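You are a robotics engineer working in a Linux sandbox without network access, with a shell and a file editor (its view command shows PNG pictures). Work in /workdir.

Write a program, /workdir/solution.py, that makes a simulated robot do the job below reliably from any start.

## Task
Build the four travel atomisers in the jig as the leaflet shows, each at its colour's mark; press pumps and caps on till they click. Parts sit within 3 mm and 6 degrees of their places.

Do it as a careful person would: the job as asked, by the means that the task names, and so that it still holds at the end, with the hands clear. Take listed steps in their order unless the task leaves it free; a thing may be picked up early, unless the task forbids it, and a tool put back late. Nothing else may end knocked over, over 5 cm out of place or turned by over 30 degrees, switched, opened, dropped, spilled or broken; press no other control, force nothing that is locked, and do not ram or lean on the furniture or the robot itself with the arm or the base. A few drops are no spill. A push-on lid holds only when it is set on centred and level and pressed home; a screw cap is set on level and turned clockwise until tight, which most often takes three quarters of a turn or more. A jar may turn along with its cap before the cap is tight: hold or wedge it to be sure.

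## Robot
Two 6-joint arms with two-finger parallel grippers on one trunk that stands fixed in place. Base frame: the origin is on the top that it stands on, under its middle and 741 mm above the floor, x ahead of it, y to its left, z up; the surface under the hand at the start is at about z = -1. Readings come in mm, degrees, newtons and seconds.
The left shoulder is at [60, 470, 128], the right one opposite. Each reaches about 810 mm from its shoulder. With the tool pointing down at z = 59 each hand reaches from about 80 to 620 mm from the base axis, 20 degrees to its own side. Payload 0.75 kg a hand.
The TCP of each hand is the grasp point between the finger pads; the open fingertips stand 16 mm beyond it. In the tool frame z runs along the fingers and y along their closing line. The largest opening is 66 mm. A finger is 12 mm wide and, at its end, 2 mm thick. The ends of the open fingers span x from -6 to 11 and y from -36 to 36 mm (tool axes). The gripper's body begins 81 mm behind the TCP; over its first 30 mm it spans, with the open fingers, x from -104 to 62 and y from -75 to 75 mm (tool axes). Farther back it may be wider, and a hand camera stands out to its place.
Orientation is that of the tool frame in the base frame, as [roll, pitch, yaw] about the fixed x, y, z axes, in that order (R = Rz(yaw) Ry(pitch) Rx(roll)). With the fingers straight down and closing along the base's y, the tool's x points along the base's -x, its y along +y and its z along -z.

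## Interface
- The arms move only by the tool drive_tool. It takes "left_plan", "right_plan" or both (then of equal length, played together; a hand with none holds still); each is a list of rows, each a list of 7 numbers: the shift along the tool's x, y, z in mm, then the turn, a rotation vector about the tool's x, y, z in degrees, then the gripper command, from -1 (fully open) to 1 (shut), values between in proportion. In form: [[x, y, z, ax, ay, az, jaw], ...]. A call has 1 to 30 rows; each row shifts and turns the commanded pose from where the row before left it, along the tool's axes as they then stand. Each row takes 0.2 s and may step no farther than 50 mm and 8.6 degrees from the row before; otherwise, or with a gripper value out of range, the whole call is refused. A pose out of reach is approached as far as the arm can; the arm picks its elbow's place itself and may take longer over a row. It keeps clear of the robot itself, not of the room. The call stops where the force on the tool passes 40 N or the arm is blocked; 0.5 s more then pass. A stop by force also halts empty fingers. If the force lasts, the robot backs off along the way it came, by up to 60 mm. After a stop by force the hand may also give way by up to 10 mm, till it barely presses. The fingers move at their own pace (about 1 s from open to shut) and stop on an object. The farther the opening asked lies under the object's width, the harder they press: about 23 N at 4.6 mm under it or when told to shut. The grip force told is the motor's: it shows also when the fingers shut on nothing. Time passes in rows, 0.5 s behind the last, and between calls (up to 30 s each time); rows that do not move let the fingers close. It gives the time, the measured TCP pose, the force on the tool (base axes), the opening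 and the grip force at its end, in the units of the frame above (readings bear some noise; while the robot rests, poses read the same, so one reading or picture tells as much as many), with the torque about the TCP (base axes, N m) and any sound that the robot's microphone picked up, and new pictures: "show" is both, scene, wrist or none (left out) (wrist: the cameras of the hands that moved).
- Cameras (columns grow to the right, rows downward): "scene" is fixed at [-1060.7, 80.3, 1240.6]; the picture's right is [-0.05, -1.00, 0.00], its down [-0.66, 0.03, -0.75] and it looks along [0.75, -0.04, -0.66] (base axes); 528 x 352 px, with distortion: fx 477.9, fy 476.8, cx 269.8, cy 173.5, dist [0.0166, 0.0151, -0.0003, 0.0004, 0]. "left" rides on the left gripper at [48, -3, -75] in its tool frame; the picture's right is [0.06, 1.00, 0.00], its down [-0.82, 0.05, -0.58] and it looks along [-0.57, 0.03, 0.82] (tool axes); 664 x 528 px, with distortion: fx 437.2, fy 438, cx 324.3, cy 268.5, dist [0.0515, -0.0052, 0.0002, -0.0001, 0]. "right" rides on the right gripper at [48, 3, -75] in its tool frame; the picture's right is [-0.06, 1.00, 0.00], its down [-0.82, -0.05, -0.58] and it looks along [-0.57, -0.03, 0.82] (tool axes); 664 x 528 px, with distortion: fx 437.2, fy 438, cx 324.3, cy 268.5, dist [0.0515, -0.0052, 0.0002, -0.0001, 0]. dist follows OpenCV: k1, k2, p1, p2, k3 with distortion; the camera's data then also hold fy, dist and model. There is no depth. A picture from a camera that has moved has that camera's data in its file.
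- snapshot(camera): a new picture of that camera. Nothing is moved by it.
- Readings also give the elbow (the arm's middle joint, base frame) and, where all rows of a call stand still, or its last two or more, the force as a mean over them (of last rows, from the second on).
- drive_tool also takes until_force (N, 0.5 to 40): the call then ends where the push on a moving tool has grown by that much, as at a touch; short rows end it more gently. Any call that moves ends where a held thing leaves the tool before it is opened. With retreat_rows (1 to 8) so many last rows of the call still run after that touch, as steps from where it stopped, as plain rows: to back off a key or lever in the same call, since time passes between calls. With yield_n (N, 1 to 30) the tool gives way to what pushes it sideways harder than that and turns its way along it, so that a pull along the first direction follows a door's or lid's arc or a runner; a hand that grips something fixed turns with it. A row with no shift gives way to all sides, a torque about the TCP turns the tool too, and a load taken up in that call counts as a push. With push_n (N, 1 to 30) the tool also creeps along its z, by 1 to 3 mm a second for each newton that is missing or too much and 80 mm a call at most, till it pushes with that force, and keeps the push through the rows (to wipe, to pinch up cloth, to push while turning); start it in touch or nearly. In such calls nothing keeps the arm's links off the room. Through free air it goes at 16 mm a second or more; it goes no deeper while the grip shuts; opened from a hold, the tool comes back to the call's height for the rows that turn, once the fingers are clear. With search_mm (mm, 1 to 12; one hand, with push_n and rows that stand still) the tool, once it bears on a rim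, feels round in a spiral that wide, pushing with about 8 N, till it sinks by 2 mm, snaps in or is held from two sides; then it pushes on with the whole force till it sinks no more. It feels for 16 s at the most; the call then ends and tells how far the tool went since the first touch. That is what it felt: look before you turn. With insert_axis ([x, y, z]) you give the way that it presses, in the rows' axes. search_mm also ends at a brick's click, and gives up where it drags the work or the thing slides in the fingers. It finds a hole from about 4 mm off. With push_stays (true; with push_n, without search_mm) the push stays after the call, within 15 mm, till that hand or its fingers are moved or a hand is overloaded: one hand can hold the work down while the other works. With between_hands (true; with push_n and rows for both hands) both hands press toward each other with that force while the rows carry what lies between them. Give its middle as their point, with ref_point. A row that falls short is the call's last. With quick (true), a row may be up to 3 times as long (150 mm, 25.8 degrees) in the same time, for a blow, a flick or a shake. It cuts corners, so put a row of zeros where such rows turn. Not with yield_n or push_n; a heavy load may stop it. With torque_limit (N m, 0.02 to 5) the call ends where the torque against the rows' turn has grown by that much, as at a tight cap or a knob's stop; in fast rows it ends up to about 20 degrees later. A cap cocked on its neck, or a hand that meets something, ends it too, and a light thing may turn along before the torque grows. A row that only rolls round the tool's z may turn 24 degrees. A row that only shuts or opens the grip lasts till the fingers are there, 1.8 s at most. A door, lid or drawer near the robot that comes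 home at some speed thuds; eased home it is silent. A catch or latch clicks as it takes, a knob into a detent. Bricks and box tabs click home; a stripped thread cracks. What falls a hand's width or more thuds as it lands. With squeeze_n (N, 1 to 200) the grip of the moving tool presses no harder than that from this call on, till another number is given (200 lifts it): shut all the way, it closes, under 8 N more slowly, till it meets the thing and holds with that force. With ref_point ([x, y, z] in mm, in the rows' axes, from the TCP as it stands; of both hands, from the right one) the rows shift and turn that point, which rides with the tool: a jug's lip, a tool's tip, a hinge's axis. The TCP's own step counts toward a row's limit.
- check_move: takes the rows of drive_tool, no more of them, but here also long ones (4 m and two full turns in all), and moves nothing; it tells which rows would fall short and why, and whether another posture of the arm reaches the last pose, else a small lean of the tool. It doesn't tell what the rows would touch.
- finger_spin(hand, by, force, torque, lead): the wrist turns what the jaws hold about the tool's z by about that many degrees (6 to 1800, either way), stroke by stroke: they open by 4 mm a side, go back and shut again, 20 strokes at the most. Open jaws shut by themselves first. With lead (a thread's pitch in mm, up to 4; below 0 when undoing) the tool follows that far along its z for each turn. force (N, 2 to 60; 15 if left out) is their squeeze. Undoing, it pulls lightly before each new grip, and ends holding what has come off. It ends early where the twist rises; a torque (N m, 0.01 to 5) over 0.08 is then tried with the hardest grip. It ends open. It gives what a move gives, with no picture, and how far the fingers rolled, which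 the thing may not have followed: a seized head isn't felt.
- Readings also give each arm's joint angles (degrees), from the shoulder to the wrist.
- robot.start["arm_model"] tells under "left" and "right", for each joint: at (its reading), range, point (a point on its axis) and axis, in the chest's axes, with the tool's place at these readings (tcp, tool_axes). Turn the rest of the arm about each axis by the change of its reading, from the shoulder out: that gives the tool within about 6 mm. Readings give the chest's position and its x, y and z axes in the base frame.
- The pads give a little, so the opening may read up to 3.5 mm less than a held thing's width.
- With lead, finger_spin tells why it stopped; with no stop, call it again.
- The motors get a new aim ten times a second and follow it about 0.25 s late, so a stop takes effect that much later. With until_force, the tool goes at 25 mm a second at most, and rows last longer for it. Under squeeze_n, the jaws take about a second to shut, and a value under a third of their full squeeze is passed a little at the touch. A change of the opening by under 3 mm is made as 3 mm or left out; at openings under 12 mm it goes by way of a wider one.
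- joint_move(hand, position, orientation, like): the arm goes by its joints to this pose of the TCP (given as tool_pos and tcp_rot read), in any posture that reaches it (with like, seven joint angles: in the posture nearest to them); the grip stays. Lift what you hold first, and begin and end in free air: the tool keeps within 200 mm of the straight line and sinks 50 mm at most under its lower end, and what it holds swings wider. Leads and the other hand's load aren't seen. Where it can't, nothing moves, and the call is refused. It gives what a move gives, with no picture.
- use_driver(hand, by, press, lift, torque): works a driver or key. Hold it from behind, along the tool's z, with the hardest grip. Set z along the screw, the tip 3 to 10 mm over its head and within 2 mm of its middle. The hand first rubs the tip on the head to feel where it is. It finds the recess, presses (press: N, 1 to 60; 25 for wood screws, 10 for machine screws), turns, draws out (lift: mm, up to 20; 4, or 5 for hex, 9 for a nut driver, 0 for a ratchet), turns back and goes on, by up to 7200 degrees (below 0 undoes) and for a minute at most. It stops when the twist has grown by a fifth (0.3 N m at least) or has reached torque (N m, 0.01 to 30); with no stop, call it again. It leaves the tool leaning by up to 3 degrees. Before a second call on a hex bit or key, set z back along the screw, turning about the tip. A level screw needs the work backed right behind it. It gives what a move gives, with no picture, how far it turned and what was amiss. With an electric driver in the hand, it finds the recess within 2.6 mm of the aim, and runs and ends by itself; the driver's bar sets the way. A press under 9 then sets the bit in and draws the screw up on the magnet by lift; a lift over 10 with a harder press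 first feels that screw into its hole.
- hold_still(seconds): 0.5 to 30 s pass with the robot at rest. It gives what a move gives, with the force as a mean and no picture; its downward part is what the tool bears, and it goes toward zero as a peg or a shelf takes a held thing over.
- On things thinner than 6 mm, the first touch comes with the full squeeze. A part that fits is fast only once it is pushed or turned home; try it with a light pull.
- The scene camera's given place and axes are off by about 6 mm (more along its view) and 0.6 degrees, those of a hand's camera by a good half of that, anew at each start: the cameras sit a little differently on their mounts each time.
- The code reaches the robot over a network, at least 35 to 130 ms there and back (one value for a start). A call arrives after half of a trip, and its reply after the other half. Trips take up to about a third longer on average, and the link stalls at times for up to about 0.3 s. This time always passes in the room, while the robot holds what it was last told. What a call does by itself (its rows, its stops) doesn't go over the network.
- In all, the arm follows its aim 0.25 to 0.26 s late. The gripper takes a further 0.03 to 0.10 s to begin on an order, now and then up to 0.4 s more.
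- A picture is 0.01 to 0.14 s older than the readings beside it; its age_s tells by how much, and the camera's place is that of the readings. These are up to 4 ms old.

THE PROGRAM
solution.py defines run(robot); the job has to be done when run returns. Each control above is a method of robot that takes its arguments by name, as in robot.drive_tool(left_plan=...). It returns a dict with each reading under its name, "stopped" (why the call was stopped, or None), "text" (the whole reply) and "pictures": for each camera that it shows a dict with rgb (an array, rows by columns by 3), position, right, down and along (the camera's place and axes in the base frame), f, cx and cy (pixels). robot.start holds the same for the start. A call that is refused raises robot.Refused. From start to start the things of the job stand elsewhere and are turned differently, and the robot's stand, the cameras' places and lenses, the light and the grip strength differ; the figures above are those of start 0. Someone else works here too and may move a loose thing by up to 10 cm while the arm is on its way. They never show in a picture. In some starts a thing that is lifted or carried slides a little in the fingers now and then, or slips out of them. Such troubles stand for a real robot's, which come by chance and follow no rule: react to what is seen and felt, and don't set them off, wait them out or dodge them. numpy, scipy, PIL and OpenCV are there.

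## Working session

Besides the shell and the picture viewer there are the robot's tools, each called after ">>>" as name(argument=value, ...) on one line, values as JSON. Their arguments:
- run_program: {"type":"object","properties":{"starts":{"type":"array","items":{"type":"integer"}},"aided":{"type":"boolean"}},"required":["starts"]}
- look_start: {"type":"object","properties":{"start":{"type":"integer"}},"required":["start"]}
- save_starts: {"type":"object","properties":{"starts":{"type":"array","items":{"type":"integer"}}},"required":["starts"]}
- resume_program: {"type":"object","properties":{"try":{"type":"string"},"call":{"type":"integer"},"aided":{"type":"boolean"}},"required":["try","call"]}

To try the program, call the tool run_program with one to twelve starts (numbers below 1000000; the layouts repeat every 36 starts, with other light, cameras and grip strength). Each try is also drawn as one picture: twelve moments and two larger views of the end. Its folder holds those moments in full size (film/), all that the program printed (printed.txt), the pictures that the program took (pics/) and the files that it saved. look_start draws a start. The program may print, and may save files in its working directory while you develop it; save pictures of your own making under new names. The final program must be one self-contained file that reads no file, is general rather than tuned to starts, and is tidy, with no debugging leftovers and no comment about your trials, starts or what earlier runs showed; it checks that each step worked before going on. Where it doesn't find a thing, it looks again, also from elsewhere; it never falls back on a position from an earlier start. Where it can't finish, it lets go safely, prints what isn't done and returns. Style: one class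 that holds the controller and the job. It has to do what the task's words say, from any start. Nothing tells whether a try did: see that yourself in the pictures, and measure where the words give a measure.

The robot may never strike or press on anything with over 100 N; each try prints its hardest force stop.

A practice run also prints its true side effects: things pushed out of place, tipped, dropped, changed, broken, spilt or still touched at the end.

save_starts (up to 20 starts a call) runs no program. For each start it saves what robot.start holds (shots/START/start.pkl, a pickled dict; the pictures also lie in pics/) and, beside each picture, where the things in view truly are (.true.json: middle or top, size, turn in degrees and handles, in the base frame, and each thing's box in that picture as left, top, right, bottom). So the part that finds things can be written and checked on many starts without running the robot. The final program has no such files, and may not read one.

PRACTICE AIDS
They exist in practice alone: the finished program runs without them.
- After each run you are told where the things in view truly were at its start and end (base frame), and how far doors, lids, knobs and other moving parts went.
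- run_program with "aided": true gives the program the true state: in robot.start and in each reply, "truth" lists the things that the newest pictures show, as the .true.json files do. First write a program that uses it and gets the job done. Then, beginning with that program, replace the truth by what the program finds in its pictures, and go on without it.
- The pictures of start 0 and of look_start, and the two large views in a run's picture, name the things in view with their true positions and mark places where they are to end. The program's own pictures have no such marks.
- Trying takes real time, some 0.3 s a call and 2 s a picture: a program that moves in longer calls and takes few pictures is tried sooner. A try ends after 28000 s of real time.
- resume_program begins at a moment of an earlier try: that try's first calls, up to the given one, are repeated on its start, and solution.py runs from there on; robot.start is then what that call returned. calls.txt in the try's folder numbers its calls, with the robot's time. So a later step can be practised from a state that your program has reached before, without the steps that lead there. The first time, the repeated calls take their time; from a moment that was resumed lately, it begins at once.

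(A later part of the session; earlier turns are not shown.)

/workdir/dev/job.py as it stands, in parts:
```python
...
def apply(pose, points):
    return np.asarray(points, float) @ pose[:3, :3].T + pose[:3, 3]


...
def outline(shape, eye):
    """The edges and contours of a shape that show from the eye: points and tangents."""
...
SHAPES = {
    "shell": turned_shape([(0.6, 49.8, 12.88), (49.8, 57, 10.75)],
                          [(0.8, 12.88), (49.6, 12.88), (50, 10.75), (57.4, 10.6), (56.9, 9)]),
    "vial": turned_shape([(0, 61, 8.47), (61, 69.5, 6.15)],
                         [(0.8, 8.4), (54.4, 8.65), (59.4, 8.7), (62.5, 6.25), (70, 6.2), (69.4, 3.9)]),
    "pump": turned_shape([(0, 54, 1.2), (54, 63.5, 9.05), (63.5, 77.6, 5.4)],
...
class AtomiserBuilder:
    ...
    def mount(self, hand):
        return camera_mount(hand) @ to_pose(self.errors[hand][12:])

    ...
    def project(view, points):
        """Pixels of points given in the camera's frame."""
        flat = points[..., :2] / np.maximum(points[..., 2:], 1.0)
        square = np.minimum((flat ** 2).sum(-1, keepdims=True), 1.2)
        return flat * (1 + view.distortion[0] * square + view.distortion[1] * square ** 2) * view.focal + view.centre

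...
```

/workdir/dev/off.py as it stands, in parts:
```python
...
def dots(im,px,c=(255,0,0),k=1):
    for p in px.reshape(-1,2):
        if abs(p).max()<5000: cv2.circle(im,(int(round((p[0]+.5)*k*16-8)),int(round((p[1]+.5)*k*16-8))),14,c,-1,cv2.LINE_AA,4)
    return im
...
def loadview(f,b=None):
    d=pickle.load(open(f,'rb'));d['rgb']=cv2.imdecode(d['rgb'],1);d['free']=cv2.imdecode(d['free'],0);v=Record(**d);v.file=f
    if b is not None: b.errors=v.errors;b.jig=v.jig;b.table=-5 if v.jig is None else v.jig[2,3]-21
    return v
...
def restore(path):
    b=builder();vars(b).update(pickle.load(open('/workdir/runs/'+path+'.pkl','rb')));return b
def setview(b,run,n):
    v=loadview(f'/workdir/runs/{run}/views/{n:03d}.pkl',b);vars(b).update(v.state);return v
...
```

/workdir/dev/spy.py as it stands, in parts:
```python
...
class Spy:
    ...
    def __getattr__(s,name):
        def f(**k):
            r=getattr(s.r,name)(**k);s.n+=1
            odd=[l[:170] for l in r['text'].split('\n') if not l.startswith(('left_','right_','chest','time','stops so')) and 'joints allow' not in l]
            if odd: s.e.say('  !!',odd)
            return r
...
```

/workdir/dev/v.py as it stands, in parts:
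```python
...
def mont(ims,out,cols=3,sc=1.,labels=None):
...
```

```bash
cd /workdir; sed -n 1080,1360p dev/job.py
```

```text
                centre = extent @ directions / 8
                options = []
                for yaw in [None, *range(0, 180, 10)]:
                    pose = self.resting(part.kind, 0, 0, yaw)
                    middle = apply(pose, body.mean(0))
                    place = self.on_plane(view, centre, middle[2])
                    pose = shift(*(place - middle)) @ pose
                    scale = norm(place - eye) / view.focal[0]
                    if not 0.6 * radius < extent.mean() * scale < high - low:
                        break
                    gap = (self.pixels_of(view, apply(pose, body))[0] @ directions.T).max(0) - extent
                    options.append((np.sqrt(gap.var() + 0.4 * gap.mean() ** 2) * scale, pose))
                if len(options) > 1:
                    yield options[0]
                    yield min(options[1:], key=lambda option: option[0])

    def hollowness(self, view, part, pose, screens):
        """Above zero where the picture shows the part's open or closed end as the pose has it, else below."""
        shape, eye = SHAPES[part.kind], self.camera(view)[:3, 3]
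        for height, outward, radius in [(0, -1, shape.sections[0][2]), (shape.length, 1, shape.sections[-1][2])]:
            facing = outward * unit(eye - apply(pose, [0, 0, height])) @ pose[:3, 2]
            points = apply(pose, np.array([(radius - inset) * ring(24) for inset in (1.2, 4.5, 8)]) + [0, 0, height])
            pixels, shown = self.pixels_of(view, points)
            if facing > 0.35 and shown.all() and not any(hidden_by(solid, eye, points[0]).any() for solid in screens):
                light = np.log(sample(view.rgb, pixels).max(-1) + 8.0)
                depth = np.median(light[0]) - np.percentile(light[1:], 25)
                is_open = (outward > 0) != (part.kind == "cap")
                return (1 if is_open else -1) * np.clip((depth - 0.25) / 0.15, -1, 1) * min(1, 400 * facing / norm(eye - points[0, 0]))
        return 0.0

    def settle_on(self, part, pose, views, doubt):
        """Fits a part that rests near this pose to one hand's best pictures of it: (pose, agreement)."""
        shape, screens = SHAPES[part.kind], self.obstacles([part], guesses=False)
        middle, sway = middle_of(part, pose), 8 * (part.kind == "pump" and lying(pose))
        screens = [solid for solid in screens if distance_to([solid], middle[None])[0] < 200]
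        views = self.clearest(views, apply(pose, shape.points[::5]), 3, screens)
        if not views:
            return pose, 0.0
        views = [view for view in views if view.hand == views[-1].hand]
        return self.fit(shape, pose, views, shift(*middle), [doubt, doubt, 2, sway, sway, 12 * lying(pose)], screens)

    def colour_share(self, part, pose, views, screens):
        """How much of the part's body has its colour, over all the pictures that should show it."""
        low, high, radius = SHAPES[part.kind].sections[BUILD[part.kind].body]
        across = np.linspace(-0.46, 0.46, 3) * radius
        points = apply(pose, grid(across, across, np.linspace(low + 4, high - 4, 5)))
        shares = [0.0]
        for view in self.clearest(views, points, 8, screens):
            pixels, shown = self.pixels_of(view, points)
            for solid in screens:
                shown &= ~hidden_by(solid, self.camera(view)[:3, 3], points)
            if shown.any():
                shares += [coloured(sample(view.rgb, pixels[None, shown]), part.colour, 0.2).mean()] * 8
        return np.mean(shares)

    def find_coloured(self, part, views):
        """Seeks a shell or a cap on the table."""
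        shape, solids = SHAPES[part.kind], self.obstacles([part], guesses=False)
        guesses = [(*each, self.camera(view)[:3, 3]) for view in views for each in self.blob_poses(view, part)]
        tried, best = [], 0.45
        for mismatch, pose, eye in sorted(guesses, key=lambda guess: guess[0]):
            middle = apply(pose, [[0, 0, shape.length / 2]])
            if (mismatch > 3 or len(tried) > 5 or any(norm(middle - other) < 7 for other in tried)
                    or not on_table(middle[0]) or distance_to(solids, middle)[0] < 8
                    or any(hidden_by(solid, eye, middle)[0] for solid in solids)
                    or self.colour_share(part, pose, views, solids) < 0.55):
                continue
            tried.append(middle)
            fits = {kind: max((self.settle_on(Record(kind=kind), pose @ flip, views, 5) for flip in
                               [shift(), shift(z=SHAPES[kind].sections[0][1]) @ turn(x=180)][:1 + lying(pose)]),
                              key=lambda fit: fit[1]) for kind in ("shell", "cap")}
            pose, agreement = fits[part.kind]
            usual = lying(pose) == (part.kind == "cap")
            merit = agreement - 0.1 * (not usual) - 2 * max(0, max(fit[1] for fit in fits.values()) - agreement - 0.1 * usual)
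            if merit > best:
                best, part.pose, part.depth, part.sure = merit, pose, 0, part.kind in TINTS

    def know_ends(self, part, views):
        """Settles which end of a shell or cap is the open one, if the pictures tell."""
        screens = self.obstacles([part], guesses=False)
        evidence = 1 if part.kind in TINTS else sum(self.hollowness(view, part, part.pose, screens) for view in views)
        if evidence < -0.5:
            part.pose = part.pose @ shift(z=SHAPES[part.kind].length) @ turn(x=180)
        part.sure = part.sure or abs(evidence) > 0.5
        return evidence > -0.5

    def put(self, part, place):
        """Notes where a part is; None for a place that isn't known."""
        part.pose, part.depth, part.slot = (place.pose, place.depth, place.slot) if place else (None, 0, None)
        self.stacks = [[other for other in stack if other is not part] for stack in self.stacks]
        part.done = False
        if place and place.hole is not None:
            self.stacks[place.hole].append(part)

    def study(self, views):
        """Seeks all that is still missing in these pictures."""
        if "leaflet" not in self.fixtures:
            self.find_leaflet(views)
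        for kind in ("pump", "vial"):
            rack = kind + " rack"
            if rack not in self.fixtures:
                self.find_rack(rack, views)
                for part in self.parts:
                    if rack in self.fixtures and part.kind == kind and part.slot is not None:
                        self.put(part, self.slot(kind, part.slot))
        for part in self.loose():
            if part.pose is None and part.slot is None:
                self.find_coloured(part, views)

    def missing(self):
        return len(self.fixtures) < 3 or any(part.pose is None for part in self.loose())

    def sweep(self, places, distance):
        """Pictures from above of these places on the table."""
        views = [self.look_at([x, y, self.table], distance, ["left" if y > 0 else "right"], 0.55 * distance,
                              lambda vantage: 1 + vantage.sight[2]) for x, y in places]
        return [view for view in views if view is not None]

    def survey(self):
        """Maps the table: the leaflet, the racks and all the parts."""
        half = np.array([(110, 60), (50, 190), (100, 320), (260, 480), (440, 480), (300, 280), (480, 250), (470, 70), (280, 70)])
        for spread in (0, 45, 70):
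            for hand in (self.active or "left", OTHER[self.active or "left"]):
                self.views += self.sweep(half * [1, -SIDE[hand]] + self.random.uniform(-spread, spread, half.shape), 360)
            self.study(self.views)
            self.views = self.views[-18:]
            if not self.missing():
                break
        self.views = []

    def side_views(self, point):
        """Two slanting pictures of a point from different sides."""
        views = []

        def cost(vantage):
            return 4 * abs(vantage.sight[2] + 0.65) + sum(
                2 * max(0, vantage.sight @ unit(point - self.camera(view)[:3, 3]) - 0.6) for view in views)

        for _ in range(2):
            view = self.look_at(point, 200, [views[0].hand] if views else SIDE, 100, cost)
            views += [view] if view else []
        return views

    def spot_at(self, part, place):
        """Looks whether the part is in this place or has lodged above it."""
        views = self.side_views(apply(place.pose, [0, 0, SHAPES[part.kind].length]))
        fits = [self.settle_on(part, shift(z=up) @ place.pose, views, 3) for up in range(0, int(place.depth) + 3, 4)]
        part.pose = max(fits, key=lambda fit: fit[1])[0]
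        if not self.recognise(part, views, 2):
            part.pose = None
            return False
        up = part.pose[2, 3] - place.pose[2, 3]
        self.put(part, place if up < 3 else place_at(part.pose, place.depth - up))
        return True

    def search(self, part, near):
        """Looks for a part that is not where it was: in the seats and slots there, round about, then all over."""
        part.misses += 1
        if part.slot is not None and part.misses < 3:
            self.fixtures.pop(part.kind + " rack", None)
            part.pose = None
        else:
            self.put(part, None)
            for place in self.openings(part.kind):
                if norm(place.pose[:2, 3] - near[:2]) < 20 and self.spot_at(part, place):
                    return
        views = []
        for place in near[:2] + np.vstack([[0, 0], 90 * ring(4)[:, :2], 200 * ring(7)[:, :2]]):
            if on_table(place):
                views += self.sweep([place], 280)
                if len(views) > 1:
                    self.study(views[-4:])
            if not self.missing():
                return
        self.survey()

    def inspect(self, part):
        """Looks into the end of a lying part until it is known which way round it lies."""
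        for _ in range(3):
            if part.pose is None or part.sure or not lying(part.pose):
                return
            middle = middle_of(part, part.pose)
            view = self.look_at(middle, 200, lowest=90, cost=lambda vantage: self.random.uniform(0, 0.3)
                                + 8 * max(0, 0.65 - abs(vantage.sight @ part.pose[:3, 2])))
            if view is not None and self.recognise(part, [view], 7):
                self.know_ends(part, [view])
            elif view is not None:
                self.search(part, middle)

    def recognise(self, part, views, doubt):
        """Corrects a part's pose by these pictures; tells whether it is still there."""
        pose, agreement = self.settle_on(part, part.pose, views, doubt)
        there = agreement > BUILD[part.kind].match and (
            part.colour == "glass" or self.colour_share(part, pose, views[-1:], []) > 0.4)
        if there:
            part.pose = pose
        return there

    # ------------------------------------------------------------ planning

    def strain(self, joints):
        """A cost for postures that are stretched, twisted or near a joint's end."""
        room = np.minimum(joints - JOINT_LOW, JOINT_HIGH - joints)
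        return (max(0, 68 - joints[2]) / 14) ** 2 + (joints[3] / 70) ** 2 + (joints[5] / 250) ** 2 + max(0, 1 - room.min() / 6)

    def best_hold(self, part, place, hand, lean, held, solids):
        """The easiest turn of the hand round a part that it holds so at this place; None where there is no room."""
        flat, options, best = lying(place.pose), [], None
        outward = bearing(place.pose[:3, :3].T @ ([0, 0, -lean] if flat else place.pose[:3, 3] - shoulder(hand)))
        for spin in range(-20, 21, 10) if flat else range(-180, 180, 15):
            tool = place.pose @ turn(z=outward + spin) @ inv(held)
            postures = [self.joints_for(hand, tool)]
            if tool[2, 2] < -0.45 and within_limits(postures[0]):
                postures += [self.joints_for(hand, shift(z=up) @ tool @ shift(z=-back))
                             for up, back in [(0, 25), (0, 55), (20, 0), (place.depth + 25, 0)]]
                if all(within_limits(joints) for joints in postures):
                    options.append((max(map(self.strain, postures)) + flat * (spin / 12) ** 2, tool, postures))
        for cost, tool, postures in sorted(options, key=lambda option: option[0]):
            if best and cost >= best.cost:
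                break
            room = self.clearance(hand, postures, solids, BUILD[part.kind].width + SPREAD).min()
            cost += (max(0, 13 - room) / 6) ** 2 + 3 * max(0, 3 - room)
            if room > -2 and not (best and cost >= best.cost):
                best = Record(hand=hand, lean=lean, tool=tool, held=held, cost=cost, place=place, room=room)
        return best

    def surroundings(self, part, place):
        return self.obstacles([part, *place.hosts]) + [box(shift(z=self.table - 58), (2000, 2000, 50))]

    def grips(self, part, place, leans=LEANS):
        """The best hold on a part at a place, for each hand and each lean of the fingers from its axis."""
        solids, holds = self.surroundings(part, place), {}
        slant = np.degrees(np.arccos(np.clip(place.pose[2, 2], -1, 1)))
        for hand, lean in product(SIDE, leans):
            held = inv(shift(z=BUILD[part.kind].grip) @ turn(y=-lean) @ DOWN @ shift(*-PINCH))
            hold = abs(abs(lean) - slant) < 57 and self.best_hold(part, place, hand, lean, held, solids)
            if hold:
                hold.cost += ((abs(lean) - slant if slant > 45 else lean - 10) / 45) ** 2
                hold.cost += self.random.uniform(0, 0.5 * part.misses)
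                holds[hand, lean] = hold
        return holds

    def seat(self, kind, hole):
        """The place of a part in a hole of the jig, before it is pressed home."""
        build, hosts = BUILD[kind], list(self.stacks[hole])
        pose = self.jig @ shift(0, HOLE_Y[hole], build.seat + build.proud - HOLE_DEPTH)
        if hosts:
            pose[:2, 3] += np.clip(0.6 * (hosts[-1].pose[:2, 3] - pose[:2, 3]), -0.8, 0.8)
        return place_at(pose, build.depth - build.proud, hosts, hole=hole)

    def slot(self, kind, slot):
        """The place of a vial or pump in its rack."""
        rack = kind + " rack"
        return place_at(self.fixtures[rack] @ shift(slot, 0, RACK_FLOOR[kind]),
                        SHAPES[rack].length - RACK_FLOOR[kind], slot=slot)

    def openings(self, kind):
        """The seats in the jig and the slots in a rack that are free for a part of this kind."""
        taken = [part.slot for part in self.parts if part.kind == kind]
        return ([self.seat(kind, hole) for hole, stack in enumerate(self.stacks) if len(stack) == KINDS.index(kind)]
                + [self.slot(kind, slot) for slot in RACK_SLOTS if kind + " rack" in self.fixtures and slot not in taken])

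    def stations(self, part, lie):
        """Places where the part may be put down, upright or also lying, to be taken anew."""
        cells = grid(np.arange(110, 440, 15), np.arange(-420, 421, 15), [self.table + 12])
        room = distance_to(self.obstacles([part]), cells)
        merit = np.minimum(room, 90) - 0.12 * norm(cells - self.jig[:3, 3], axis=1) + self.random.uniform(0, 8, len(cells))
        merit[(room < 16 + SHAPES[part.kind].length / 2) | (norm(cells[:, :2] * [1, 0.6], axis=1) < 170)] = -np.inf
        places = self.openings(part.kind) if part.kind in RACK_FLOOR else []
        for _ in range(6):
            if merit.max() > -np.inf:
                x, y, _ = cells[merit.argmax()]
                merit[norm(cells[:, :2] - [x, y], axis=1) < 100] = -np.inf
                inward = bearing(shoulder("left" if y > 0 else "right")[:2] - [x, y])
                yaws = ([] if part.kind in RACK_FLOOR else [None]) + ([inward - 70, inward, inward + 70] if lie else [])
                places += [place_at(self.resting(part.kind, x, y, yaw)) for yaw in yaws]
        return places

    def plan(self, part, goal):
        """The first move, as the holds to take and to leave it, on the easiest way to bring a part to the goal."""
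        hosts = [other for stack in self.stacks for other in stack if norm((other.pose - part.pose)[:2, 3]) < 10]
```

```bash
cd /workdir; sed -n 1360,1640p dev/job.py; cat dev/st.py dev/ed.py dev/off.py dev/v.py
```

```text
        hosts = [other for stack in self.stacks for other in stack if norm((other.pose - part.pose)[:2, 3]) < 10]
        first = self.grips(part, place_at(part.pose, part.depth, hosts))
        last = self.grips(part, goal, [lean for lean in LEANS if -20 < lean < 35 or part.kind in RACK_FLOOR])

        def link(here, there):
            return min(((here[key].cost + there[key].cost + 2.5, here[key], there[key]) for key in here if key in there),
                       key=lambda move: move[0], default=(np.inf, None, None))

        ways = [link(first, last)]
        if ways[0][0] > 5.5:
            stops = [self.grips(part, place) for place in self.stations(part, part.pose[2, 2] < 0.7)]
            onward = [link(stop, last)[0] for stop in stops]
            for _ in range(2):
                onward = [min(rest, *(link(stop, other)[0] + then for other, then in zip(stops, onward)))
                          for stop, rest in zip(stops, onward)]
            ways += [(link(first, stop)[0] + rest, *link(first, stop)[1:]) for stop, rest in zip(stops, onward)]
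        cost, take, leave = min(ways, key=lambda way: way[0])
        if cost == np.inf:
            raise Setback("no free hold brings the %s to its place" % part.kind)
        return take, leave

    # ------------------------------------------------------------ handling

    def holding(self, hand, kind):
        return -4.5 < self.opening(hand) - BUILD[kind].width < 2

    def look_in_hand(self, hand, hosts=()):
        """Measures how the part sits in the fingers."""
        load, view, pivot = self.load[hand], self.look(hand), shift(*PINCH)
        screens = [solid for host in hosts for solid in placed(SHAPES[host.kind].solids, inv(self.tool(hand)) @ host.pose)]
        best = load.held, 0.0
        for swing in (0, -10, 10, -20, 20, -32, 32):
            guess = pivot @ turn(y=swing) @ inv(pivot) @ load.held
            best = max(best, self.fit(SHAPES[load.part.kind], guess, [view], pivot, [4, 1.5, 6, 1.5, 6, 1.5], screens, True),
                       key=lambda fit: fit[1])
            if best[1] > 0.6:
                break
        if best[1] > 0.4:
            load.held = best[0]
        return best[1] > 0.4

    def pick(self, part, hold):
        """Takes the part; tells whether it was still there as planned."""
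        hand, build = hold.hand, BUILD[part.kind]
        grasp = inv(part.pose) @ hold.tool
        self.jaw[hand] = build.width + SPREAD
        self.travel(hand, self.joints_for(hand, hold.tool @ shift(z=-55)))
        views = []
        for doubt, back, up in [(8, 22, 0), (3, 0, 4)]:
            views.append(self.look(hand))
            if not self.recognise(part, views, doubt):
                self.glide(hand, shift(z=20) @ hold.tool @ shift(z=-55), 20)
                self.search(part, middle_of(part, part.pose))
                return False
            if not part.sure and not self.know_ends(part, views):
                self.glide(hand, hold.tool @ shift(z=-55), 20)
                return False
            self.glide(hand, shift(z=up) @ part.pose @ grasp @ shift(z=-back), 7)
        goal = apply(part.pose @ grasp, PINCH)
        self.align(hand, PINCH, goal, 1.0)
        self.sink(hand, PINCH, goal[2])
        self.set_jaws(hand, 0)
        if not self.holding(hand, part.kind):
            self.let_go(hand, build.width + SPREAD)
            part.misses += 1
            return False
        held = inv(self.tool(hand)) @ part.pose @ grasp @ hold.held
        held[1, 3] = 0
        lifted = shift(z=part.depth + 25) @ self.tool(hand)
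        self.load[hand] = Record(part=part, held=held, lean=hold.lean)
        self.put(part, None)
        self.glide(hand, lifted, 7)
        self.look_in_hand(hand)
        self.heard = ""
        return True

    def let_go(self, hand, opening):
        self.load[hand] = None
        self.drive_joints(hand, [self.neutral(hand, self.joints(hand))])
        self.set_jaws(hand, opening)
        self.glide(hand, shift(z=3) @ self.tool(hand) @ shift(z=-50))

    def carry_to(self, hand, pose, step=7.0):
        self.glide(hand, pose @ inv(self.load[hand].held), step)

    def carried(self, hand):
        return self.tool(hand) @ self.load[hand].held

    def set_down(self, hand, target):
        """Lowers the part until the table bears it."""
        self.carry_to(hand, shift(z=7) @ target)
        self.sink(hand, self.load[hand].held[:3, 3], target[2, 3] - 16)
        return True

    def enter_leaning(self, hand, mouth):
        """Dips the shell's low edge into its hole and draws it against the wall till it sinks in."""
        foot, solids = self.load[hand].held[:3, 3], self.obstacles()
        starts = {side: mouth @ shift(1.5, 1.8 * side, 6) @ turn(x=10 * side) for side in (-1, 1)}

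        def room(side):
            joints = self.joints_for(hand, starts[side] @ inv(self.load[hand].held))
            return min(15, self.clearance(hand, [joints], solids, 26)[0]) - 3 * self.strain(joints)

        side = max(starts, key=room)
        self.carry_to(hand, starts[side], 5)
        self.align(hand, foot, apply(mouth, [0, 1.8 * side, 0]), 0.8)
        self.sink(hand, foot, mouth[2, 3] - 2)
        for pull in (2.2, 3.5):
            joints = self.joints(hand)
            step = self.joint_step(hand, foot, apply(mouth, [0, -pull * side, -3.5]))[0]
            self.drive_joints(hand, [self.lead(hand, joints, joints + step)])
            if self.sink(hand, foot, mouth[2, 3] - 7.5) < 3.5:
                return True
        return False

    def enter_straight(self, hand, mouth, height, deep, scatter):
        """Centres a point on the part's axis over the mouth and lowers it by so much; where it meets the rim,
        lifts it and tries beside that spot."""
        point = apply(self.load[hand].held, [0, 0, height])
        self.carry_to(hand, mouth @ shift(z=3.5 - height), 5)
        offsets = scatter * ring(4)[[0, 2, 1, 3]] @ turn(z=self.random.uniform(0, 360))[:3, :3]
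        for offset in [np.zeros(3), *offsets]:
            self.rise(hand, point, mouth[2, 3] + 1.5)
            self.align(hand, point, mouth[:3, 3] + offset, 0.7)
            if self.sink(hand, point, mouth[2, 3] - deep) < deep - 2.7:
                return True
        return False

    def insert(self, hand, place, target):
        """Lowers the part into or on to its seat; tells whether it has got there."""
        load, mouth = self.load[hand], target @ shift(z=place.depth)
        if load.part.kind == "cap":
            return (self.enter_straight(hand, target @ shift(z=23.5), 0, 7, 2.0)
                    and self.enter_straight(hand, target @ shift(z=5.5), 0, 6, 1.2))
        if load.part.kind == "shell":
            if not self.enter_leaning(hand, mouth):
                return False
            self.carry_to(hand, target @ shift(z=6), 2)
        else:
            if not self.enter_straight(hand, mouth, 0, 7, 2.2):
                return False
            inside = min(25, place.depth - 6)
            self.carry_to(hand, mouth @ shift(z=-inside), 5)
            self.look_in_hand(hand, place.hosts)
            if norm(apply(self.carried(hand), [0, 0, inside])[:2] - mouth[:2, 3]) > 5.5:
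                return False
            if load.part.kind == "pump" and place.hosts:
                return self.enter_straight(hand, mouth, 54, 5.5, 1.2)
            self.carry_to(hand, target @ shift(z=6), 5)
        return self.sink(hand, load.held[:3, 3], target[2, 3] + 2) < (6 if load.part.kind == "shell" else 12)

    def place(self, hand, places):
        """Puts the held part in the handiest of these places and makes sure that it is there."""
        load = self.load[hand]
        part = load.part
        holds = [self.best_hold(part, place, hand, load.lean, load.held, self.surroundings(part, place)) for place in places]
        if not any(holds):
            raise Setback("the %s has turned in the fingers" % part.kind)
        hold = min(filter(None, holds), key=lambda hold: hold.cost + 6 * lying(hold.place.pose))
        place, target = hold.place, hold.tool @ hold.held
        hover = shift(z=place.depth + 22) @ target
        self.travel(hand, self.joints_for(hand, hover @ inv(load.held)))
        for attempt in range(5):
            self.look_in_hand(hand)
            aim = shift(*self.random.normal(size=2) * 0.4 * attempt) @ target
            if self.insert(hand, place, aim) if place.depth else self.set_down(hand, target):
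                break
            self.glide(hand, shift(z=hover[2, 3] - self.carried(hand)[2, 3]) @ self.tool(hand), 7)
        else:
            raise Setback("the %s does not go in" % part.kind)
        if not place.depth:
            place = place_at(shift(*(self.carried(hand) - target)[:3, 3]) @ target)
        self.let_go(hand, BUILD[part.kind].width + SPREAD)
        self.put(part, place)
        if not self.recognise(part, [self.look(hand)], 2 if place.depth else 6):
            self.search(part, middle_of(part, part.pose))

    def press(self, part, hole):
        """Presses a pump or cap with the level fingertips until it clicks; tells whether it did."""
        build, tip = BUILD[part.kind], np.array([PAD_X, 0, FINGERTIP])
        top = apply(part.pose, [0, 0, SHAPES[part.kind].length])
        top[2] = self.jig[2, 3] - HOLE_DEPTH + build.seat + build.proud + SHAPES[part.kind].length
        solids, options, opening = self.obstacles(self.stacks[hole]), [], 0.75 * build.width - 4
        for hand in SIDE:
            for spin, lean in grid(np.arange(-90, 91, 30), [0, 5, 10, 20]):
                tool = shift(*top) @ turn(z=bearing(top - shoulder(hand)) + spin) @ turn(y=-lean) @ DOWN @ shift(*-tip)
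                joints = self.joints_for(hand, shift(z=10) @ tool)
                if within_limits(joints):
                    room = self.clearance(hand, [joints], solids, opening)[0]
                    cost = self.strain(joints) + lean - joints[2] / 60 + (max(0, 20 - room) / 5) ** 2
                    options.append((cost + 0.3 * (hand != self.active), hand, tool))
        _, hand, tool = min(options, key=lambda option: option[0])
        self.jaw[hand] = opening
        self.travel(hand, self.joints_for(hand, shift(z=25) @ tool))
        self.glide(hand, shift(z=5) @ tool, 6)
        self.align(hand, tip, top, 0.7)
        self.sink(hand, tip, top[2])
        joints, touch = self.joints(hand), apply(self.tool(hand), tip)
        give = -np.degrees(self.slopes(hand, joints, tip)[2]) / 1000 / STIFFNESS
        command = self.lead(hand, joints, joints + [0, 0.2, 0, 0, 0, 0])
        for force in (6, 11, 16, 20, 24, 27, 30, 33, 36, 39):
            if "snap" in self.heard or not self.drive_joints(hand, [command + force * give], rest=1):
                break
            now = apply(self.tool(hand), tip)
            if norm(now - top) > 9:
                break
            command += 0.8 * self.joint_step(hand, tip, np.append(touch[:2], now[2]))[0]
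        self.drive_joints(hand, [self.neutral(hand, joints)])
        self.glide(hand, shift(z=30) @ tool)
        return "snap" in self.heard

    # ------------------------------------------------------------- the job

    def move(self, part, goal):
        """Brings the part to the goal, or one step nearer to it."""
        self.inspect(part)
        if part.pose is None:
            raise Setback("a %s is not found" % part.kind)
        take, leave = self.plan(part, goal)
        if self.pick(part, take):
            self.place(take.hand, [leave.place])

    def fill(self, kind, hole):
        """Brings a part of this kind to its seat in a hole and presses it home where that is needed."""
        def seated(part):
            return any(part is other for other in self.stacks[hole])

        def handiness(part):
            return not seated(part), np.inf if part.pose is None else abs(part.pose[1, 3]) + 30 * part.misses

        for _ in range(8):
            part = min((part for part in self.parts if part.kind == kind and not part.done
                        and part.colour == TINTS.get(kind, self.marks[hole])), key=handiness)
            if not seated(part):
                self.move(part, self.seat(kind, hole))
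            elif not BUILD[kind].proud or "snap" in self.heard or any(self.press(part, hole) for _ in range(3)):
                part.done = True
                return
            else:
                self.put(part, place_at(part.pose, part.depth))
        raise Setback("a %s does not get to its seat" % kind)

    def prepare(self):
        for hand in SIDE:
            self.synchronise(hand)
            self.park(hand)
        for hand in SIDE:
            self.learn_arm(hand)
        self.survey()

    def waiting(self, kind):
        """The holes whose next part is of this kind, the farthest from the supply first."""
        holes = [hole for hole, stack in enumerate(self.stacks) if sum(part.done for part in stack) == KINDS.index(kind)]
        supply = self.fixtures.get(kind + " rack", shift(*shoulder("left" if kind == "shell" else "right")))
        return sorted(holes, key=lambda hole: -norm(apply(self.jig, [0, HOLE_Y[hole], 0]) - supply[:3, 3]))

    def recover(self):
        """Empties the hands after a setback: puts down what they hold and finds what has slipped out."""
        for hand, _ in product(SIDE, range(4)):
            if self.load[hand]:
                part, lost_at = self.load[hand].part, self.carried(hand)
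                try:
                    if self.holding(hand, part.kind):
                        part.misses += 1
                        self.place(hand, self.stations(part, True))
                    else:
                        self.let_go(hand, BUILD[part.kind].width + SPREAD)
                        self.search(part, middle_of(part, lost_at))
                except Setback as setback:
                    print("Setback:", setback)

    def build(self):
        for kind in KINDS:
            for _ in range(3):
                for hole in self.waiting(kind):
                    try:
                        self.fill(kind, hole)
                    except Setback as setback:
                        print("Setback:", setback)
                        self.recover()
        self.park(self.active)
# summary of a run's logs: python st.py 029
import sys,glob,re,numpy as np
for f in sorted(glob.glob(f'/workdir/runs/{sys.argv[1]}_start*/log.txt'),key=lambda f:int(re.search(r'start(\d+)',f)[1])):
    L=open(f).read().split('\n');print('==',f.split('/')[3],L[-2][:40],'moves',sum('PLAN' in l for l in L),'insertfail',sum('INSERT False' in l for l in L),'pecks',sum('PECK' in l for l in L),'pressfail',sum(bool(re.search('PRESS.*False',l)) for l in L));n=0;k=0
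    for i,l in enumerate(L):
        if 'PLAN' in l: k=0;kind=' '.join(l.split('cost')[0].split()[2:])
        m=re.search(r'hand v\d+ ([\d.]+) \[(.*?)\]',l);show=False
        if m:
            d=np.array(m[2].split(),float);k+=1
            if (float(m[1])<.5 or k<=2 and (abs(d[2])>3.5 or abs(d[4])>7 or abs(d[0])>5)) and len(sys.argv)>2: show=True;l=l[:75]+f' #{k} '+kind
        if re.search(r'SETBACK|SEARCH|found|CRASH|Error|missing \[\'|see .* False|CHECK',l) or '!!' in l and 'snap' not in l: show=True
        if show and n<9: print('  ',re.sub(' +',' ',l)[:140]);n+=1
# tiny editing helpers
F='/workdir/dev/job.py'
S=[open(F).read()]
def rep(a,b):
    assert S[0].count(a)==1,(S[0].count(a),a[:80]);S[0]=S[0].replace(a,b)
def between(a,z,b):
    assert S[0].count(a)==1,(S[0].count(a),a);i=S[0].index(a);j=S[0].index(z,i+1) if z else len(S[0]);S[0]=S[0][:i]+b+S[0][j:]
def save(): compile(S[0],F,'exec');open(F,'w').write(S[0])
# offline helpers
import os,sys,pickle,time,glob,json
from job import *
from v import mont
np.set_printoptions(linewidth=200,suppress=True,precision=2,sign=' ')
def loadlog(path):
    L=pickle.load(open(path,'rb'));b=AtomiserBuilder(Record(start=L[0]['r']));V=[]
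    for l in L:
        if l['r'].get('pictures'):
            b.reading=l['r'];V.append(b.make_view(l['h'],l['r']['pictures'][l['h']]))
    return b,V
def dots(im,px,c=(255,0,0),k=1):
    for p in px.reshape(-1,2):
        if abs(p).max()<5000: cv2.circle(im,(int(round((p[0]+.5)*k*16-8)),int(round((p[1]+.5)*k*16-8))),14,c,-1,cv2.LINE_AA,4)
    return im
def masked(v):
    im=v.rgb.copy();cv2.drawContours(im,cv2.findContours(v.free,cv2.RETR_LIST,cv2.CHAIN_APPROX_NONE)[0],-1,(0,255,0));return im
START=pickle.load(open('/workdir/shots/0/start.pkl','rb'))
def loadview(f,b=None):
    d=pickle.load(open(f,'rb'));d['rgb']=cv2.imdecode(d['rgb'],1);d['free']=cv2.imdecode(d['free'],0);v=Record(**d);v.file=f
    if b is not None: b.errors=v.errors;b.jig=v.jig;b.table=-5 if v.jig is None else v.jig[2,3]-21
    return v
def views(run): return sorted(glob.glob(f'/workdir/runs/{run}/views/*.pkl'))
def builder(): return AtomiserBuilder(Record(start=START))
def loadrun(r):
    b=builder();V=[loadview(f,b) for f in views(r)];b.views=V
    if os.path.exists(f'/workdir/runs/{r}/recal.pkl'): b.errors,b.jig=pickle.load(open(f'/workdir/runs/{r}/recal.pkl','rb'));b.table=b.jig[2,3]-21
    T={}
    for v in V:
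        for t in v.truth or []: T[(t['name'],)+((round(t['centre'][1]/20),) if t['name'] in('glass vial','spray pump') else ())]=t
    return b,V,{k if len(k)>1 else k[0]:t for k,t in T.items()}
RUNS=['022_start%d'%k for k in(1,3,4,12,13,14,15,17,18,19)]
def wire(b,v,im,pose,pts,c=(255,0,0)):
    L=apply(inv(b.camera(v))@pose,pts);L=L[(L[:,2]>30)&(abs(L[:,:2]).max(1)<L[:,2])];return dots(im,b.project(v,L),c)
def restore(path):
    b=builder();vars(b).update(pickle.load(open('/workdir/runs/'+path+'.pkl','rb')));return b
def setview(b,run,n):
    v=loadview(f'/workdir/runs/{run}/views/{n:03d}.pkl',b);vars(b).update(v.state);return v
def upgrade(b):
    for p in b.parts:
        p.colour=p.colour or TINTS[p.kind];p.misses=getattr(p,'misses',0)
    b.adrift=set();b.jaw={h:(1-j)*33 if abs(j)<=1 else j for h,j in b.jaw.items()};return b
import sys, cv2, numpy as np, pickle
def mont(ims,out,cols=3,sc=1.,labels=None):
    o=[]
    for i,im in enumerate(ims):
        im=np.ascontiguousarray(im[:,:,::-1]) if im.ndim==3 else cv2.cvtColor(im,cv2.COLOR_GRAY2BGR)
        im=cv2.resize(im,None,fx=sc,fy=sc,interpolation=cv2.INTER_AREA if sc<1 else cv2.INTER_CUBIC)
        cv2.putText(im,str(labels[i] if labels is not None else i),(3,14),0,.5,(0,0,255),1);o.append(im)
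    H=max(i.shape[0] for i in o);W=max(i.shape[1] for i in o)
    o=[np.pad(i,((0,H-i.shape[0]),(0,W-i.shape[1]),(0,0))) for i in o]
    while len(o)%cols:o.append(o[0]*0)
    cv2.imwrite(out,np.vstack([np.hstack(o[i:i+cols]) for i in range(0,len(o),cols)]))
def plot(ys,title='',W=620,H=200,xs=None):
    im=np.full((H,W,3),255,np.uint8);lo=min(map(np.min,ys));hi=max(map(np.max,ys))+1e-9
    for y,c in zip(ys,[(0,0,255),(255,0,0),(0,160,0),(0,0,0)]):
        x=np.arange(len(y))/(len(y)-1) if xs is None else (xs-xs.min())/np.ptp(xs)
        p=np.c_[10+x*(W-20),H-8-(np.array(y)-lo)/(hi-lo)*(H-30)].astype(np.int32)
        if xs is None: cv2.polylines(im,[p],False,c,1)
        for a in p: cv2.circle(im,tuple(map(int,a)),2,c,-1)
    cv2.putText(im,'%s [%.2f..%.2f]'%(title,lo,hi),(40,14),0,.5,(0,0,0),1);im[-1]=0;im[:,-1]=0;return im
```

```bash
cd /workdir; sed -i "s/if not l.startswith(('left_','right_','chest','time','stops so'))/if not l.startswith(('left_','right_','chest','time','stops so','head'))/" dev/spy.py; cd dev; python st.py 029 | grep -v "head pan" | cut -c1-150; tail -60 ../runs/029_start0/log.txt | cut -c1-170
```

```text
== 029_start0 565/747 END [3, 2, 2, 2] moves 10 insertfail 3 pecks 6 pressfail 0
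   564/746 !! ['stopped in row 2 (right hand): the force on the tool passed its limit at 40 N (the readings are from after the stop); the comma
   565/747 CRASH ^^^^^^^^^^^^
   KeyError: 'right'
== 029_start1 927/1213 END [4, 4, 4, 4] moves 21 insertfail 0 pecks 3 pressfail 0
== 029_start2 885/1192 END [4, 4, 4, 4] moves 21 insertfail 0 pecks 1 pressfail 0
== 029_start4 901/1286 END [4, 4, 4, 4] moves 22 insertfail 0 pecks 1 pressfail 0
== 029_start5 979/1250 END [4, 4, 4, 4] moves 22 insertfail 1 pecks 4 pressfail 0
== 029_start6 1070/1383 END [4, 4, 4, 4] moves 24 insertfail 1 pecks 9 pressfail 0
   1021/1322 see v167 purple cap False 0.50 [0. 0. 0.] [ 321.4 -148.6 35.1]/0 T[330, -146, 21]/0
   1021/1322 SEARCH purple cap [ 321.4 -148.6 35.1]
   1025/1328 found [ 330.8 -147.7 22. ]/0 T[330, -146, 21]/0
== 029_start7 894/1195 END [4, 4, 4, 4] moves 21 insertfail 0 pecks 2 pressfail 0
== 029_start8 880/1215 END [4, 4, 4, 4] moves 22 insertfail 0 pecks 1 pressfail 0
   525/744 see v111 pink cap False 0.00 [0. 0. 0.] [ 453.6 -149.8 11.5]/90 T[451, -81, 9]/90
   526/745 SEARCH pink cap [ 453.6 -149.8 11.5]
   530/751 found [453. -81.1 10.7]/90 T[451, -81, 9]/90
== 029_start9 1068/1487 END [4, 4, 4, 4] moves 32 insertfail 0 pecks 3 pressfail 0
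   431/627 see v96 pump False 0.67 [0. 0. 0.] [225.1 13.5 50.6]/0 T[224, 14, 49]/0
   431/627 SEARCH pump [225.1 13.5 50.6]
   435/634 found [225.1 13.5 50.6]/0 T[224, 14, 49]/0
   453/666 see v99 pump False 0.86 [0. 0. 0.] [ 212. -314.5 36.6]/0 T[211, -314, 35]/0
   454/668 SEARCH pump [ 212. -314.5 36.6]
   458/673 found [ 211.1 -315.6 36.6]/0 T[211, -314, 35]/0
   520/741 see v108 pump False 0.84 [0. 0. 0.] [ 199.6 -362.2 36.6]/0 T[199, -360, 35]/0
   521/742 SEARCH pump [ 199.6 -362.2 36.6]
   525/747 found [ 199.8 -361. 36.6]/0 T[199, -360, 35]/0
== 029_start10 945/1311 END [4, 4, 4, 4] moves 24 insertfail 0 pecks 0 pressfail 0
== 029_start11 929/1208 END [4, 4, 4, 4] moves 23 insertfail 0 pecks 3 pressfail 0
== 029_start13 933/1272 END [4, 4, 4, 4] moves 24 insertfail 1 pecks 1 pressfail 0
   470/644 see v100 pump False 0.83 [0. 0. 0.] [ 257.8 -205.4 39.1]/0 T[264, -205, 40]/0
   471/645 SEARCH pump [ 257.8 -205.4 39.1]
   475/651 found [ 257.9 -206. 39.1]/0 T[264, -205, 40]/0
   477/655 see v103 pump False 0.83 [0. 0. 0.] [ 257.9 -206. 39.1]/0 T[264, -205, 40]/0
   478/656 SEARCH pump [ 257.9 -206. 39.1]
   482/663 found [ 257.8 -205.9 39.1]/0 T[264, -205, 40]/0
   852/1153 see v157 purple cap False 0.00 [0. 0. 0.] [183.3 2.7 6. ]/90 T[201, 92, 8]/90
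   853/1154 SEARCH purple cap [183.3 2.7 6. ]
   859/1170 found [194.3 92.1 6.6]/90 T[201, 92, 8]/90
398/583      tip [-0.8 -0.9 -1.6] z [-0.6  0.9] F [-1.  3. -7.] T[240, 151, 56]/0
399/584   PRESS pump left True 4.4 [ 61   4 100  -2  75  -1] T[241, 151, 56]/0
399/584 DUMP pump0 cpu 49
399/584 PLAN  pump right 30 cost 0.2 0.3 room 12 34 to 1 [237.7  95. ] 0 [ 60 -15 139   0  24   1] [73 29 75  0 42  1]
402/592   see v93  pump True 0.88 [-1.9 -2.1 -1.1] [ 219.7 -188.6   43. ]/0 T[223, -186, 44]/0
404/595   see v94  pump True 0.87 [ 0.  -0.   0.2] [ 219.8 -188.7   43.2]/0 T[223, -186, 44]/0
407/598      align n1 0.4 sink n1 -2.1 
410/604   hand v95 0.83 [-2.9  0.4  0.5  0.6  2.6] 9.6 [ 218.1 -190.1  120.3]/3 T[222, -187, 121]/0
412/607   hand v96 0.73 [-0.6  0.2  0.1  0.1  0.4] 9.6 [234.8  92.1 136.1]/1 T[234, 97, 136]/2
426/619      align n3 0.6 sink n6 7.2 [ 3.1  0.8 59.2  0.8 -0.5] F[ 2.  1. 10.] T[238, 102, 117]/4
426/619      PECK
432/624      align n2 0.5 sink n3 -0.8 [ 1.3  1.6 51.2  0.9  0.5] F[ -4. -14.  -1.] T[237, 101, 109]/3
434/627   hand v97 0.69 [-1.9  0.7  0.   0.5  1.6] 9.6 [237.2  99.6 109. ]/1 T[237, 104, 109]/4
440/634      align n2 0.1 sink n3 42.7 [ 3.7  0.1 42.3  0.  -2.1] F[-1. -4.  9.] T[240, 105, 101]/11
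453/644      align n2 0.7 sink n11 6.9 [-2.7  1.4  6.5  0.3  1.3] F[-3. -8.  8.] T[239, 105, 66]/16
460/650      align n2 0.8 sink n4 6.0 [1.9 0.8 5.5 0.5 0.3] F[ -4. -16.   6.] T[241, 109, 66]/17
460/650      PECK
466/655      align n2 0.8 sink n3 6.3 [0.9 0.8 5.8 1.  0.3] F[-2. -5.  6.] T[242, 108, 66]/17
481/668      align n10 0.2 sink n4 6.4 [0.8 0.5 5.9 0.2 0.2] F[-2. -8.  7.] T[241, 108, 66]/17
481/668   INSERT False [0.8 0.5 5.9 0.2 0.2] F[-2. -8.  7.] T[241, 108, 66]/17
483/672   hand v98 0.73 [ 17.4  -0.5   0.8  -0.2 -11.8] 9.6 [241.6 104.2 135. ]/11 T[240, 108, 137]/17
491/679      align n3 0.6 sink n4 4.9 [-1.5 -0.6 56.9 -0.1  0.5] F[ -6. -20.   2.] T[238, 98, 117]/5
491/679      PECK
500/686      align n4 0.4 sink n3 4.9 [-2.6 -0.8 56.9 -0.1  0.5] F[-1. -6.  6.] T[238, 97, 117]/5
500/686      PECK
506/691      align n2 0.5 sink n3 -0.9 [ 0.1  1.2 51.1 -0.   0.4] F[ -5. -16.  -3.] T[237, 100, 111]/5
508/694   hand v99 0.64 [  9.7  -0.1   6.6  -0.5 -13.3] 9.6 [238.   98.  112.3]/15 T[238, 101, 109]/7
508/694   INSERT False [ 12.2   0.2  55.5  -0.5 -14.9] F[ 6. 23. 10.] T[238, 101, 109]/7
510/696   hand v100 0.76 [ 0.5 -0.4  1.1 -0.5 -1.2] 9.6 [238.   98.1 139. ]/16 T[237, 102, 135]/7
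511/698      PECK
518/704      align n3 0.7 sink n2 -13.1 [-1.5 -0.2 38.9  0.2 -0.5] F[ 6. 21.  4.] T[236, 92, 93]/13
520/706   hand v101 0.67 [-4.7 -0.2  0.7 -0.1  3.8] 9.8 [237.   91.6  92.8]/4 T[236, 92, 89]/14
527/712      align n3 0.6 sink n3 14.5 [ 1.6  0.5 14.  -0.1 -1.1] F[ 3.  9. 12.] T[236, 91, 68]/21
532/716      align n2 0.5 sink n3 14.1 [ 1.9  1.  13.7 -0.2 -1.2] F[ 5. 15. 15.] T[235, 92, 68]/21
541/724      align n6 0.6 sink n3 14.3 [ 1.8 -1.1 13.8 -0.1 -1.3] F[-10. -28.   0.] T[237, 91, 68]/21
549/730      align n5 0.8 sink n3 14.1 [ 1.2  0.4 13.6 -0.1 -1.1] F[ -8. -25.   4.] T[236, 91, 68]/21
555/736      align n1 0.7 sink n5 14.4 [ 2.1  1.  13.9  0.2 -1.2] F[-1. -0. 12.] T[235, 92, 68]/22
555/736   INSERT False [ 2.1  1.  13.9  0.2 -1.2] F[-1. -0. 12.] T[235, 92, 68]/22
557/739   hand v102 0.62 [-3.  -0.2  1.5 -0.2  0.6] 10.0 [237.4  92.7 141.7]/1 T[235, 91, 136]/21
558/741      PECK
562/744      align n1 0.6 sink n1 -0.1 [-0.6 -0.1 51.9 -0.1 -0.2] F[0. 1. 5.] T[237, 94, 105]/22
564/746   !! ['stopped in row 2 (right hand): the force on the tool passed its limit at 40 N (the readings are from after the stop); the commanded pose is now the measure
565/747 CRASH ^^^^^^^^^^^^
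  File "/workdir/dev/job.py", line 1503, in insert
    self.look_in_hand(hand, place.hosts)
    ~~~~~~~~~~~~~~~~~^^^^^^^^^^^^^^^^^^^
  File "/workdir/dev/spy.py", line 38, in look_in_hand
    L=s.load[h];old=L.held;s.ag=0;r=super().look_in_hand(h,*a);s.say('  hand v%d %.2f'%(s.nv,s.ag),to_vector(inv(old)@L.held)[:5],s.opening(h),s.mid(L.part,s.carried(h)))
                                    ~~~~~~~~~~~~~~~~~~~~^^^^^^
  File "/workdir/dev/job.py", line 1388, in look_in_hand
    load, view, pivot = self.load[hand], self.look(hand), shift(*PINCH)
                                         ~~~~~~~~~^^^^^^
  File "/workdir/dev/spy.py", line 21, in look
    v=super().look(h);s.nv+=1
  File "/workdir/dev/job.py", line 674, in look
    return self.make_view(hand, self.reading["pictures"][hand])
                                ~~~~~~~~~~~~~~~~~~~~~~~~^^^^^^
KeyError: 'right'

565/747 END [3, 2, 2, 2]
```

```bash
cd /workdir/dev; cat > t1.py <<'E'
from off import *
b=restore('029_start0/pump0');ims=[];N=[96,97,98,100,101,102]
for n in N:
    v=setview(b,'029_start0',n);im=v.rgb.copy()
    try:
        v2=loadview(f'/workdir/runs/029_start0/views/{n+1:03d}.pkl');held=v2.state['load']['right'].held
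    except Exception: held=None
    if held is not None:
        P=inv(b.mount('right'))@held;pts,_=outline(SHAPES['pump'],inv(P)[:3,3]);dots(im,b.project(v,apply(P,pts[::2])))
    ims.append(im[120:528,130:530])
mont(ims,'/tmp/a.png',3,1.2,N)
E
python t1.py
```

```text
(no output)
```

View /tmp/a.png

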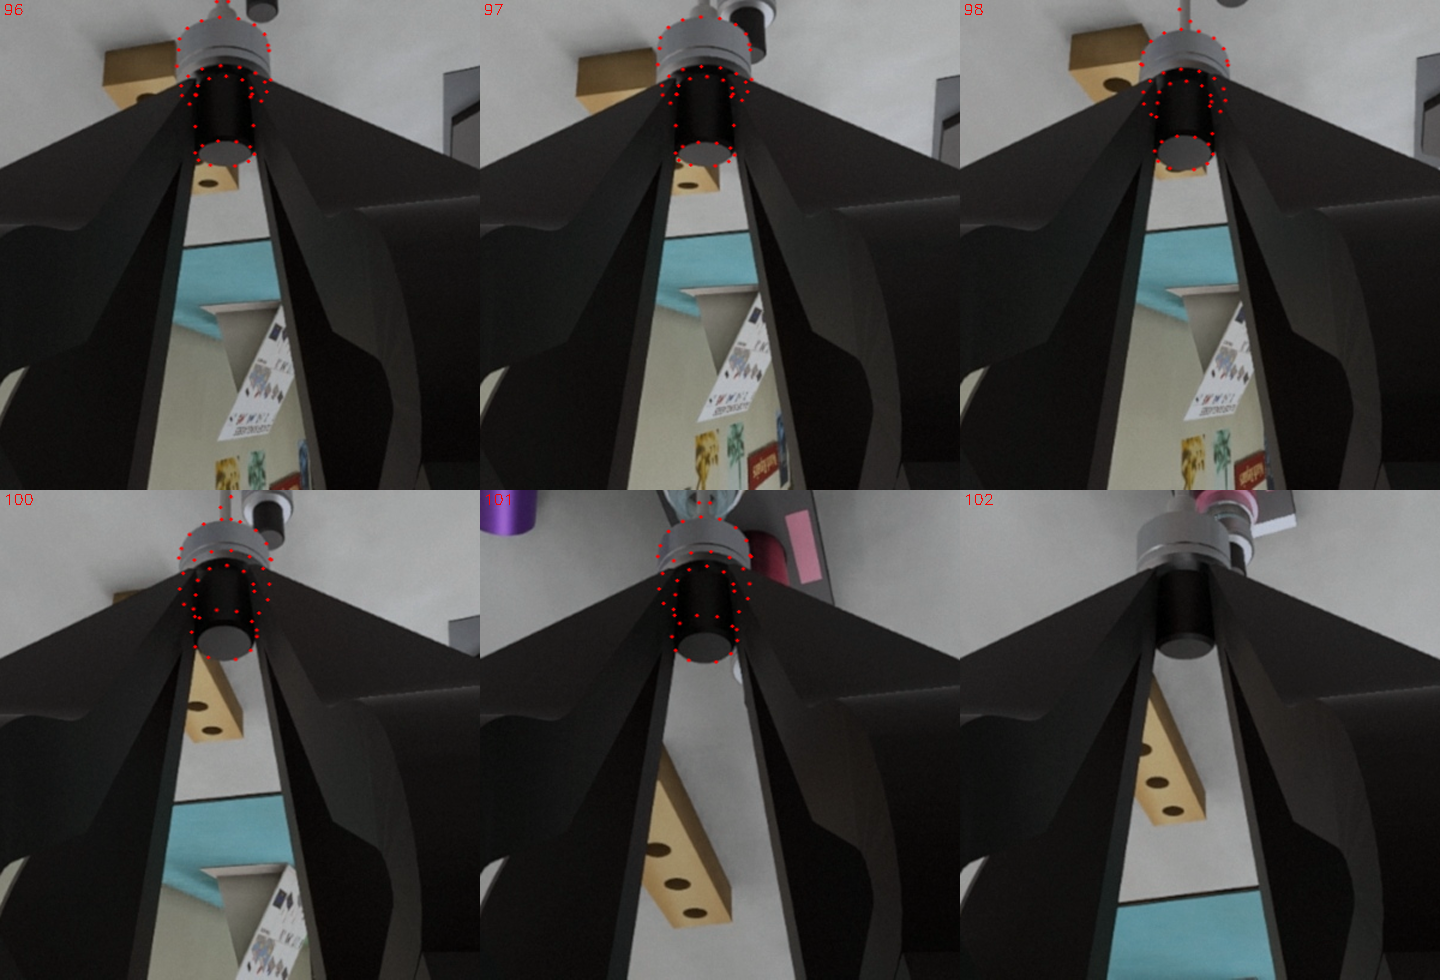

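```bash
cd /workdir/dev; sed -i 's/im\[120:528,130:530\]/im[0:280,200:430]/; s/N=\[96,97,98,100,101,102\]/N=[95,96,97,98,99,100,101,102]/; s/,3,1.2,N/,4,1.7,N/' t1.py; python t1.py
```

```text
(no output)
```

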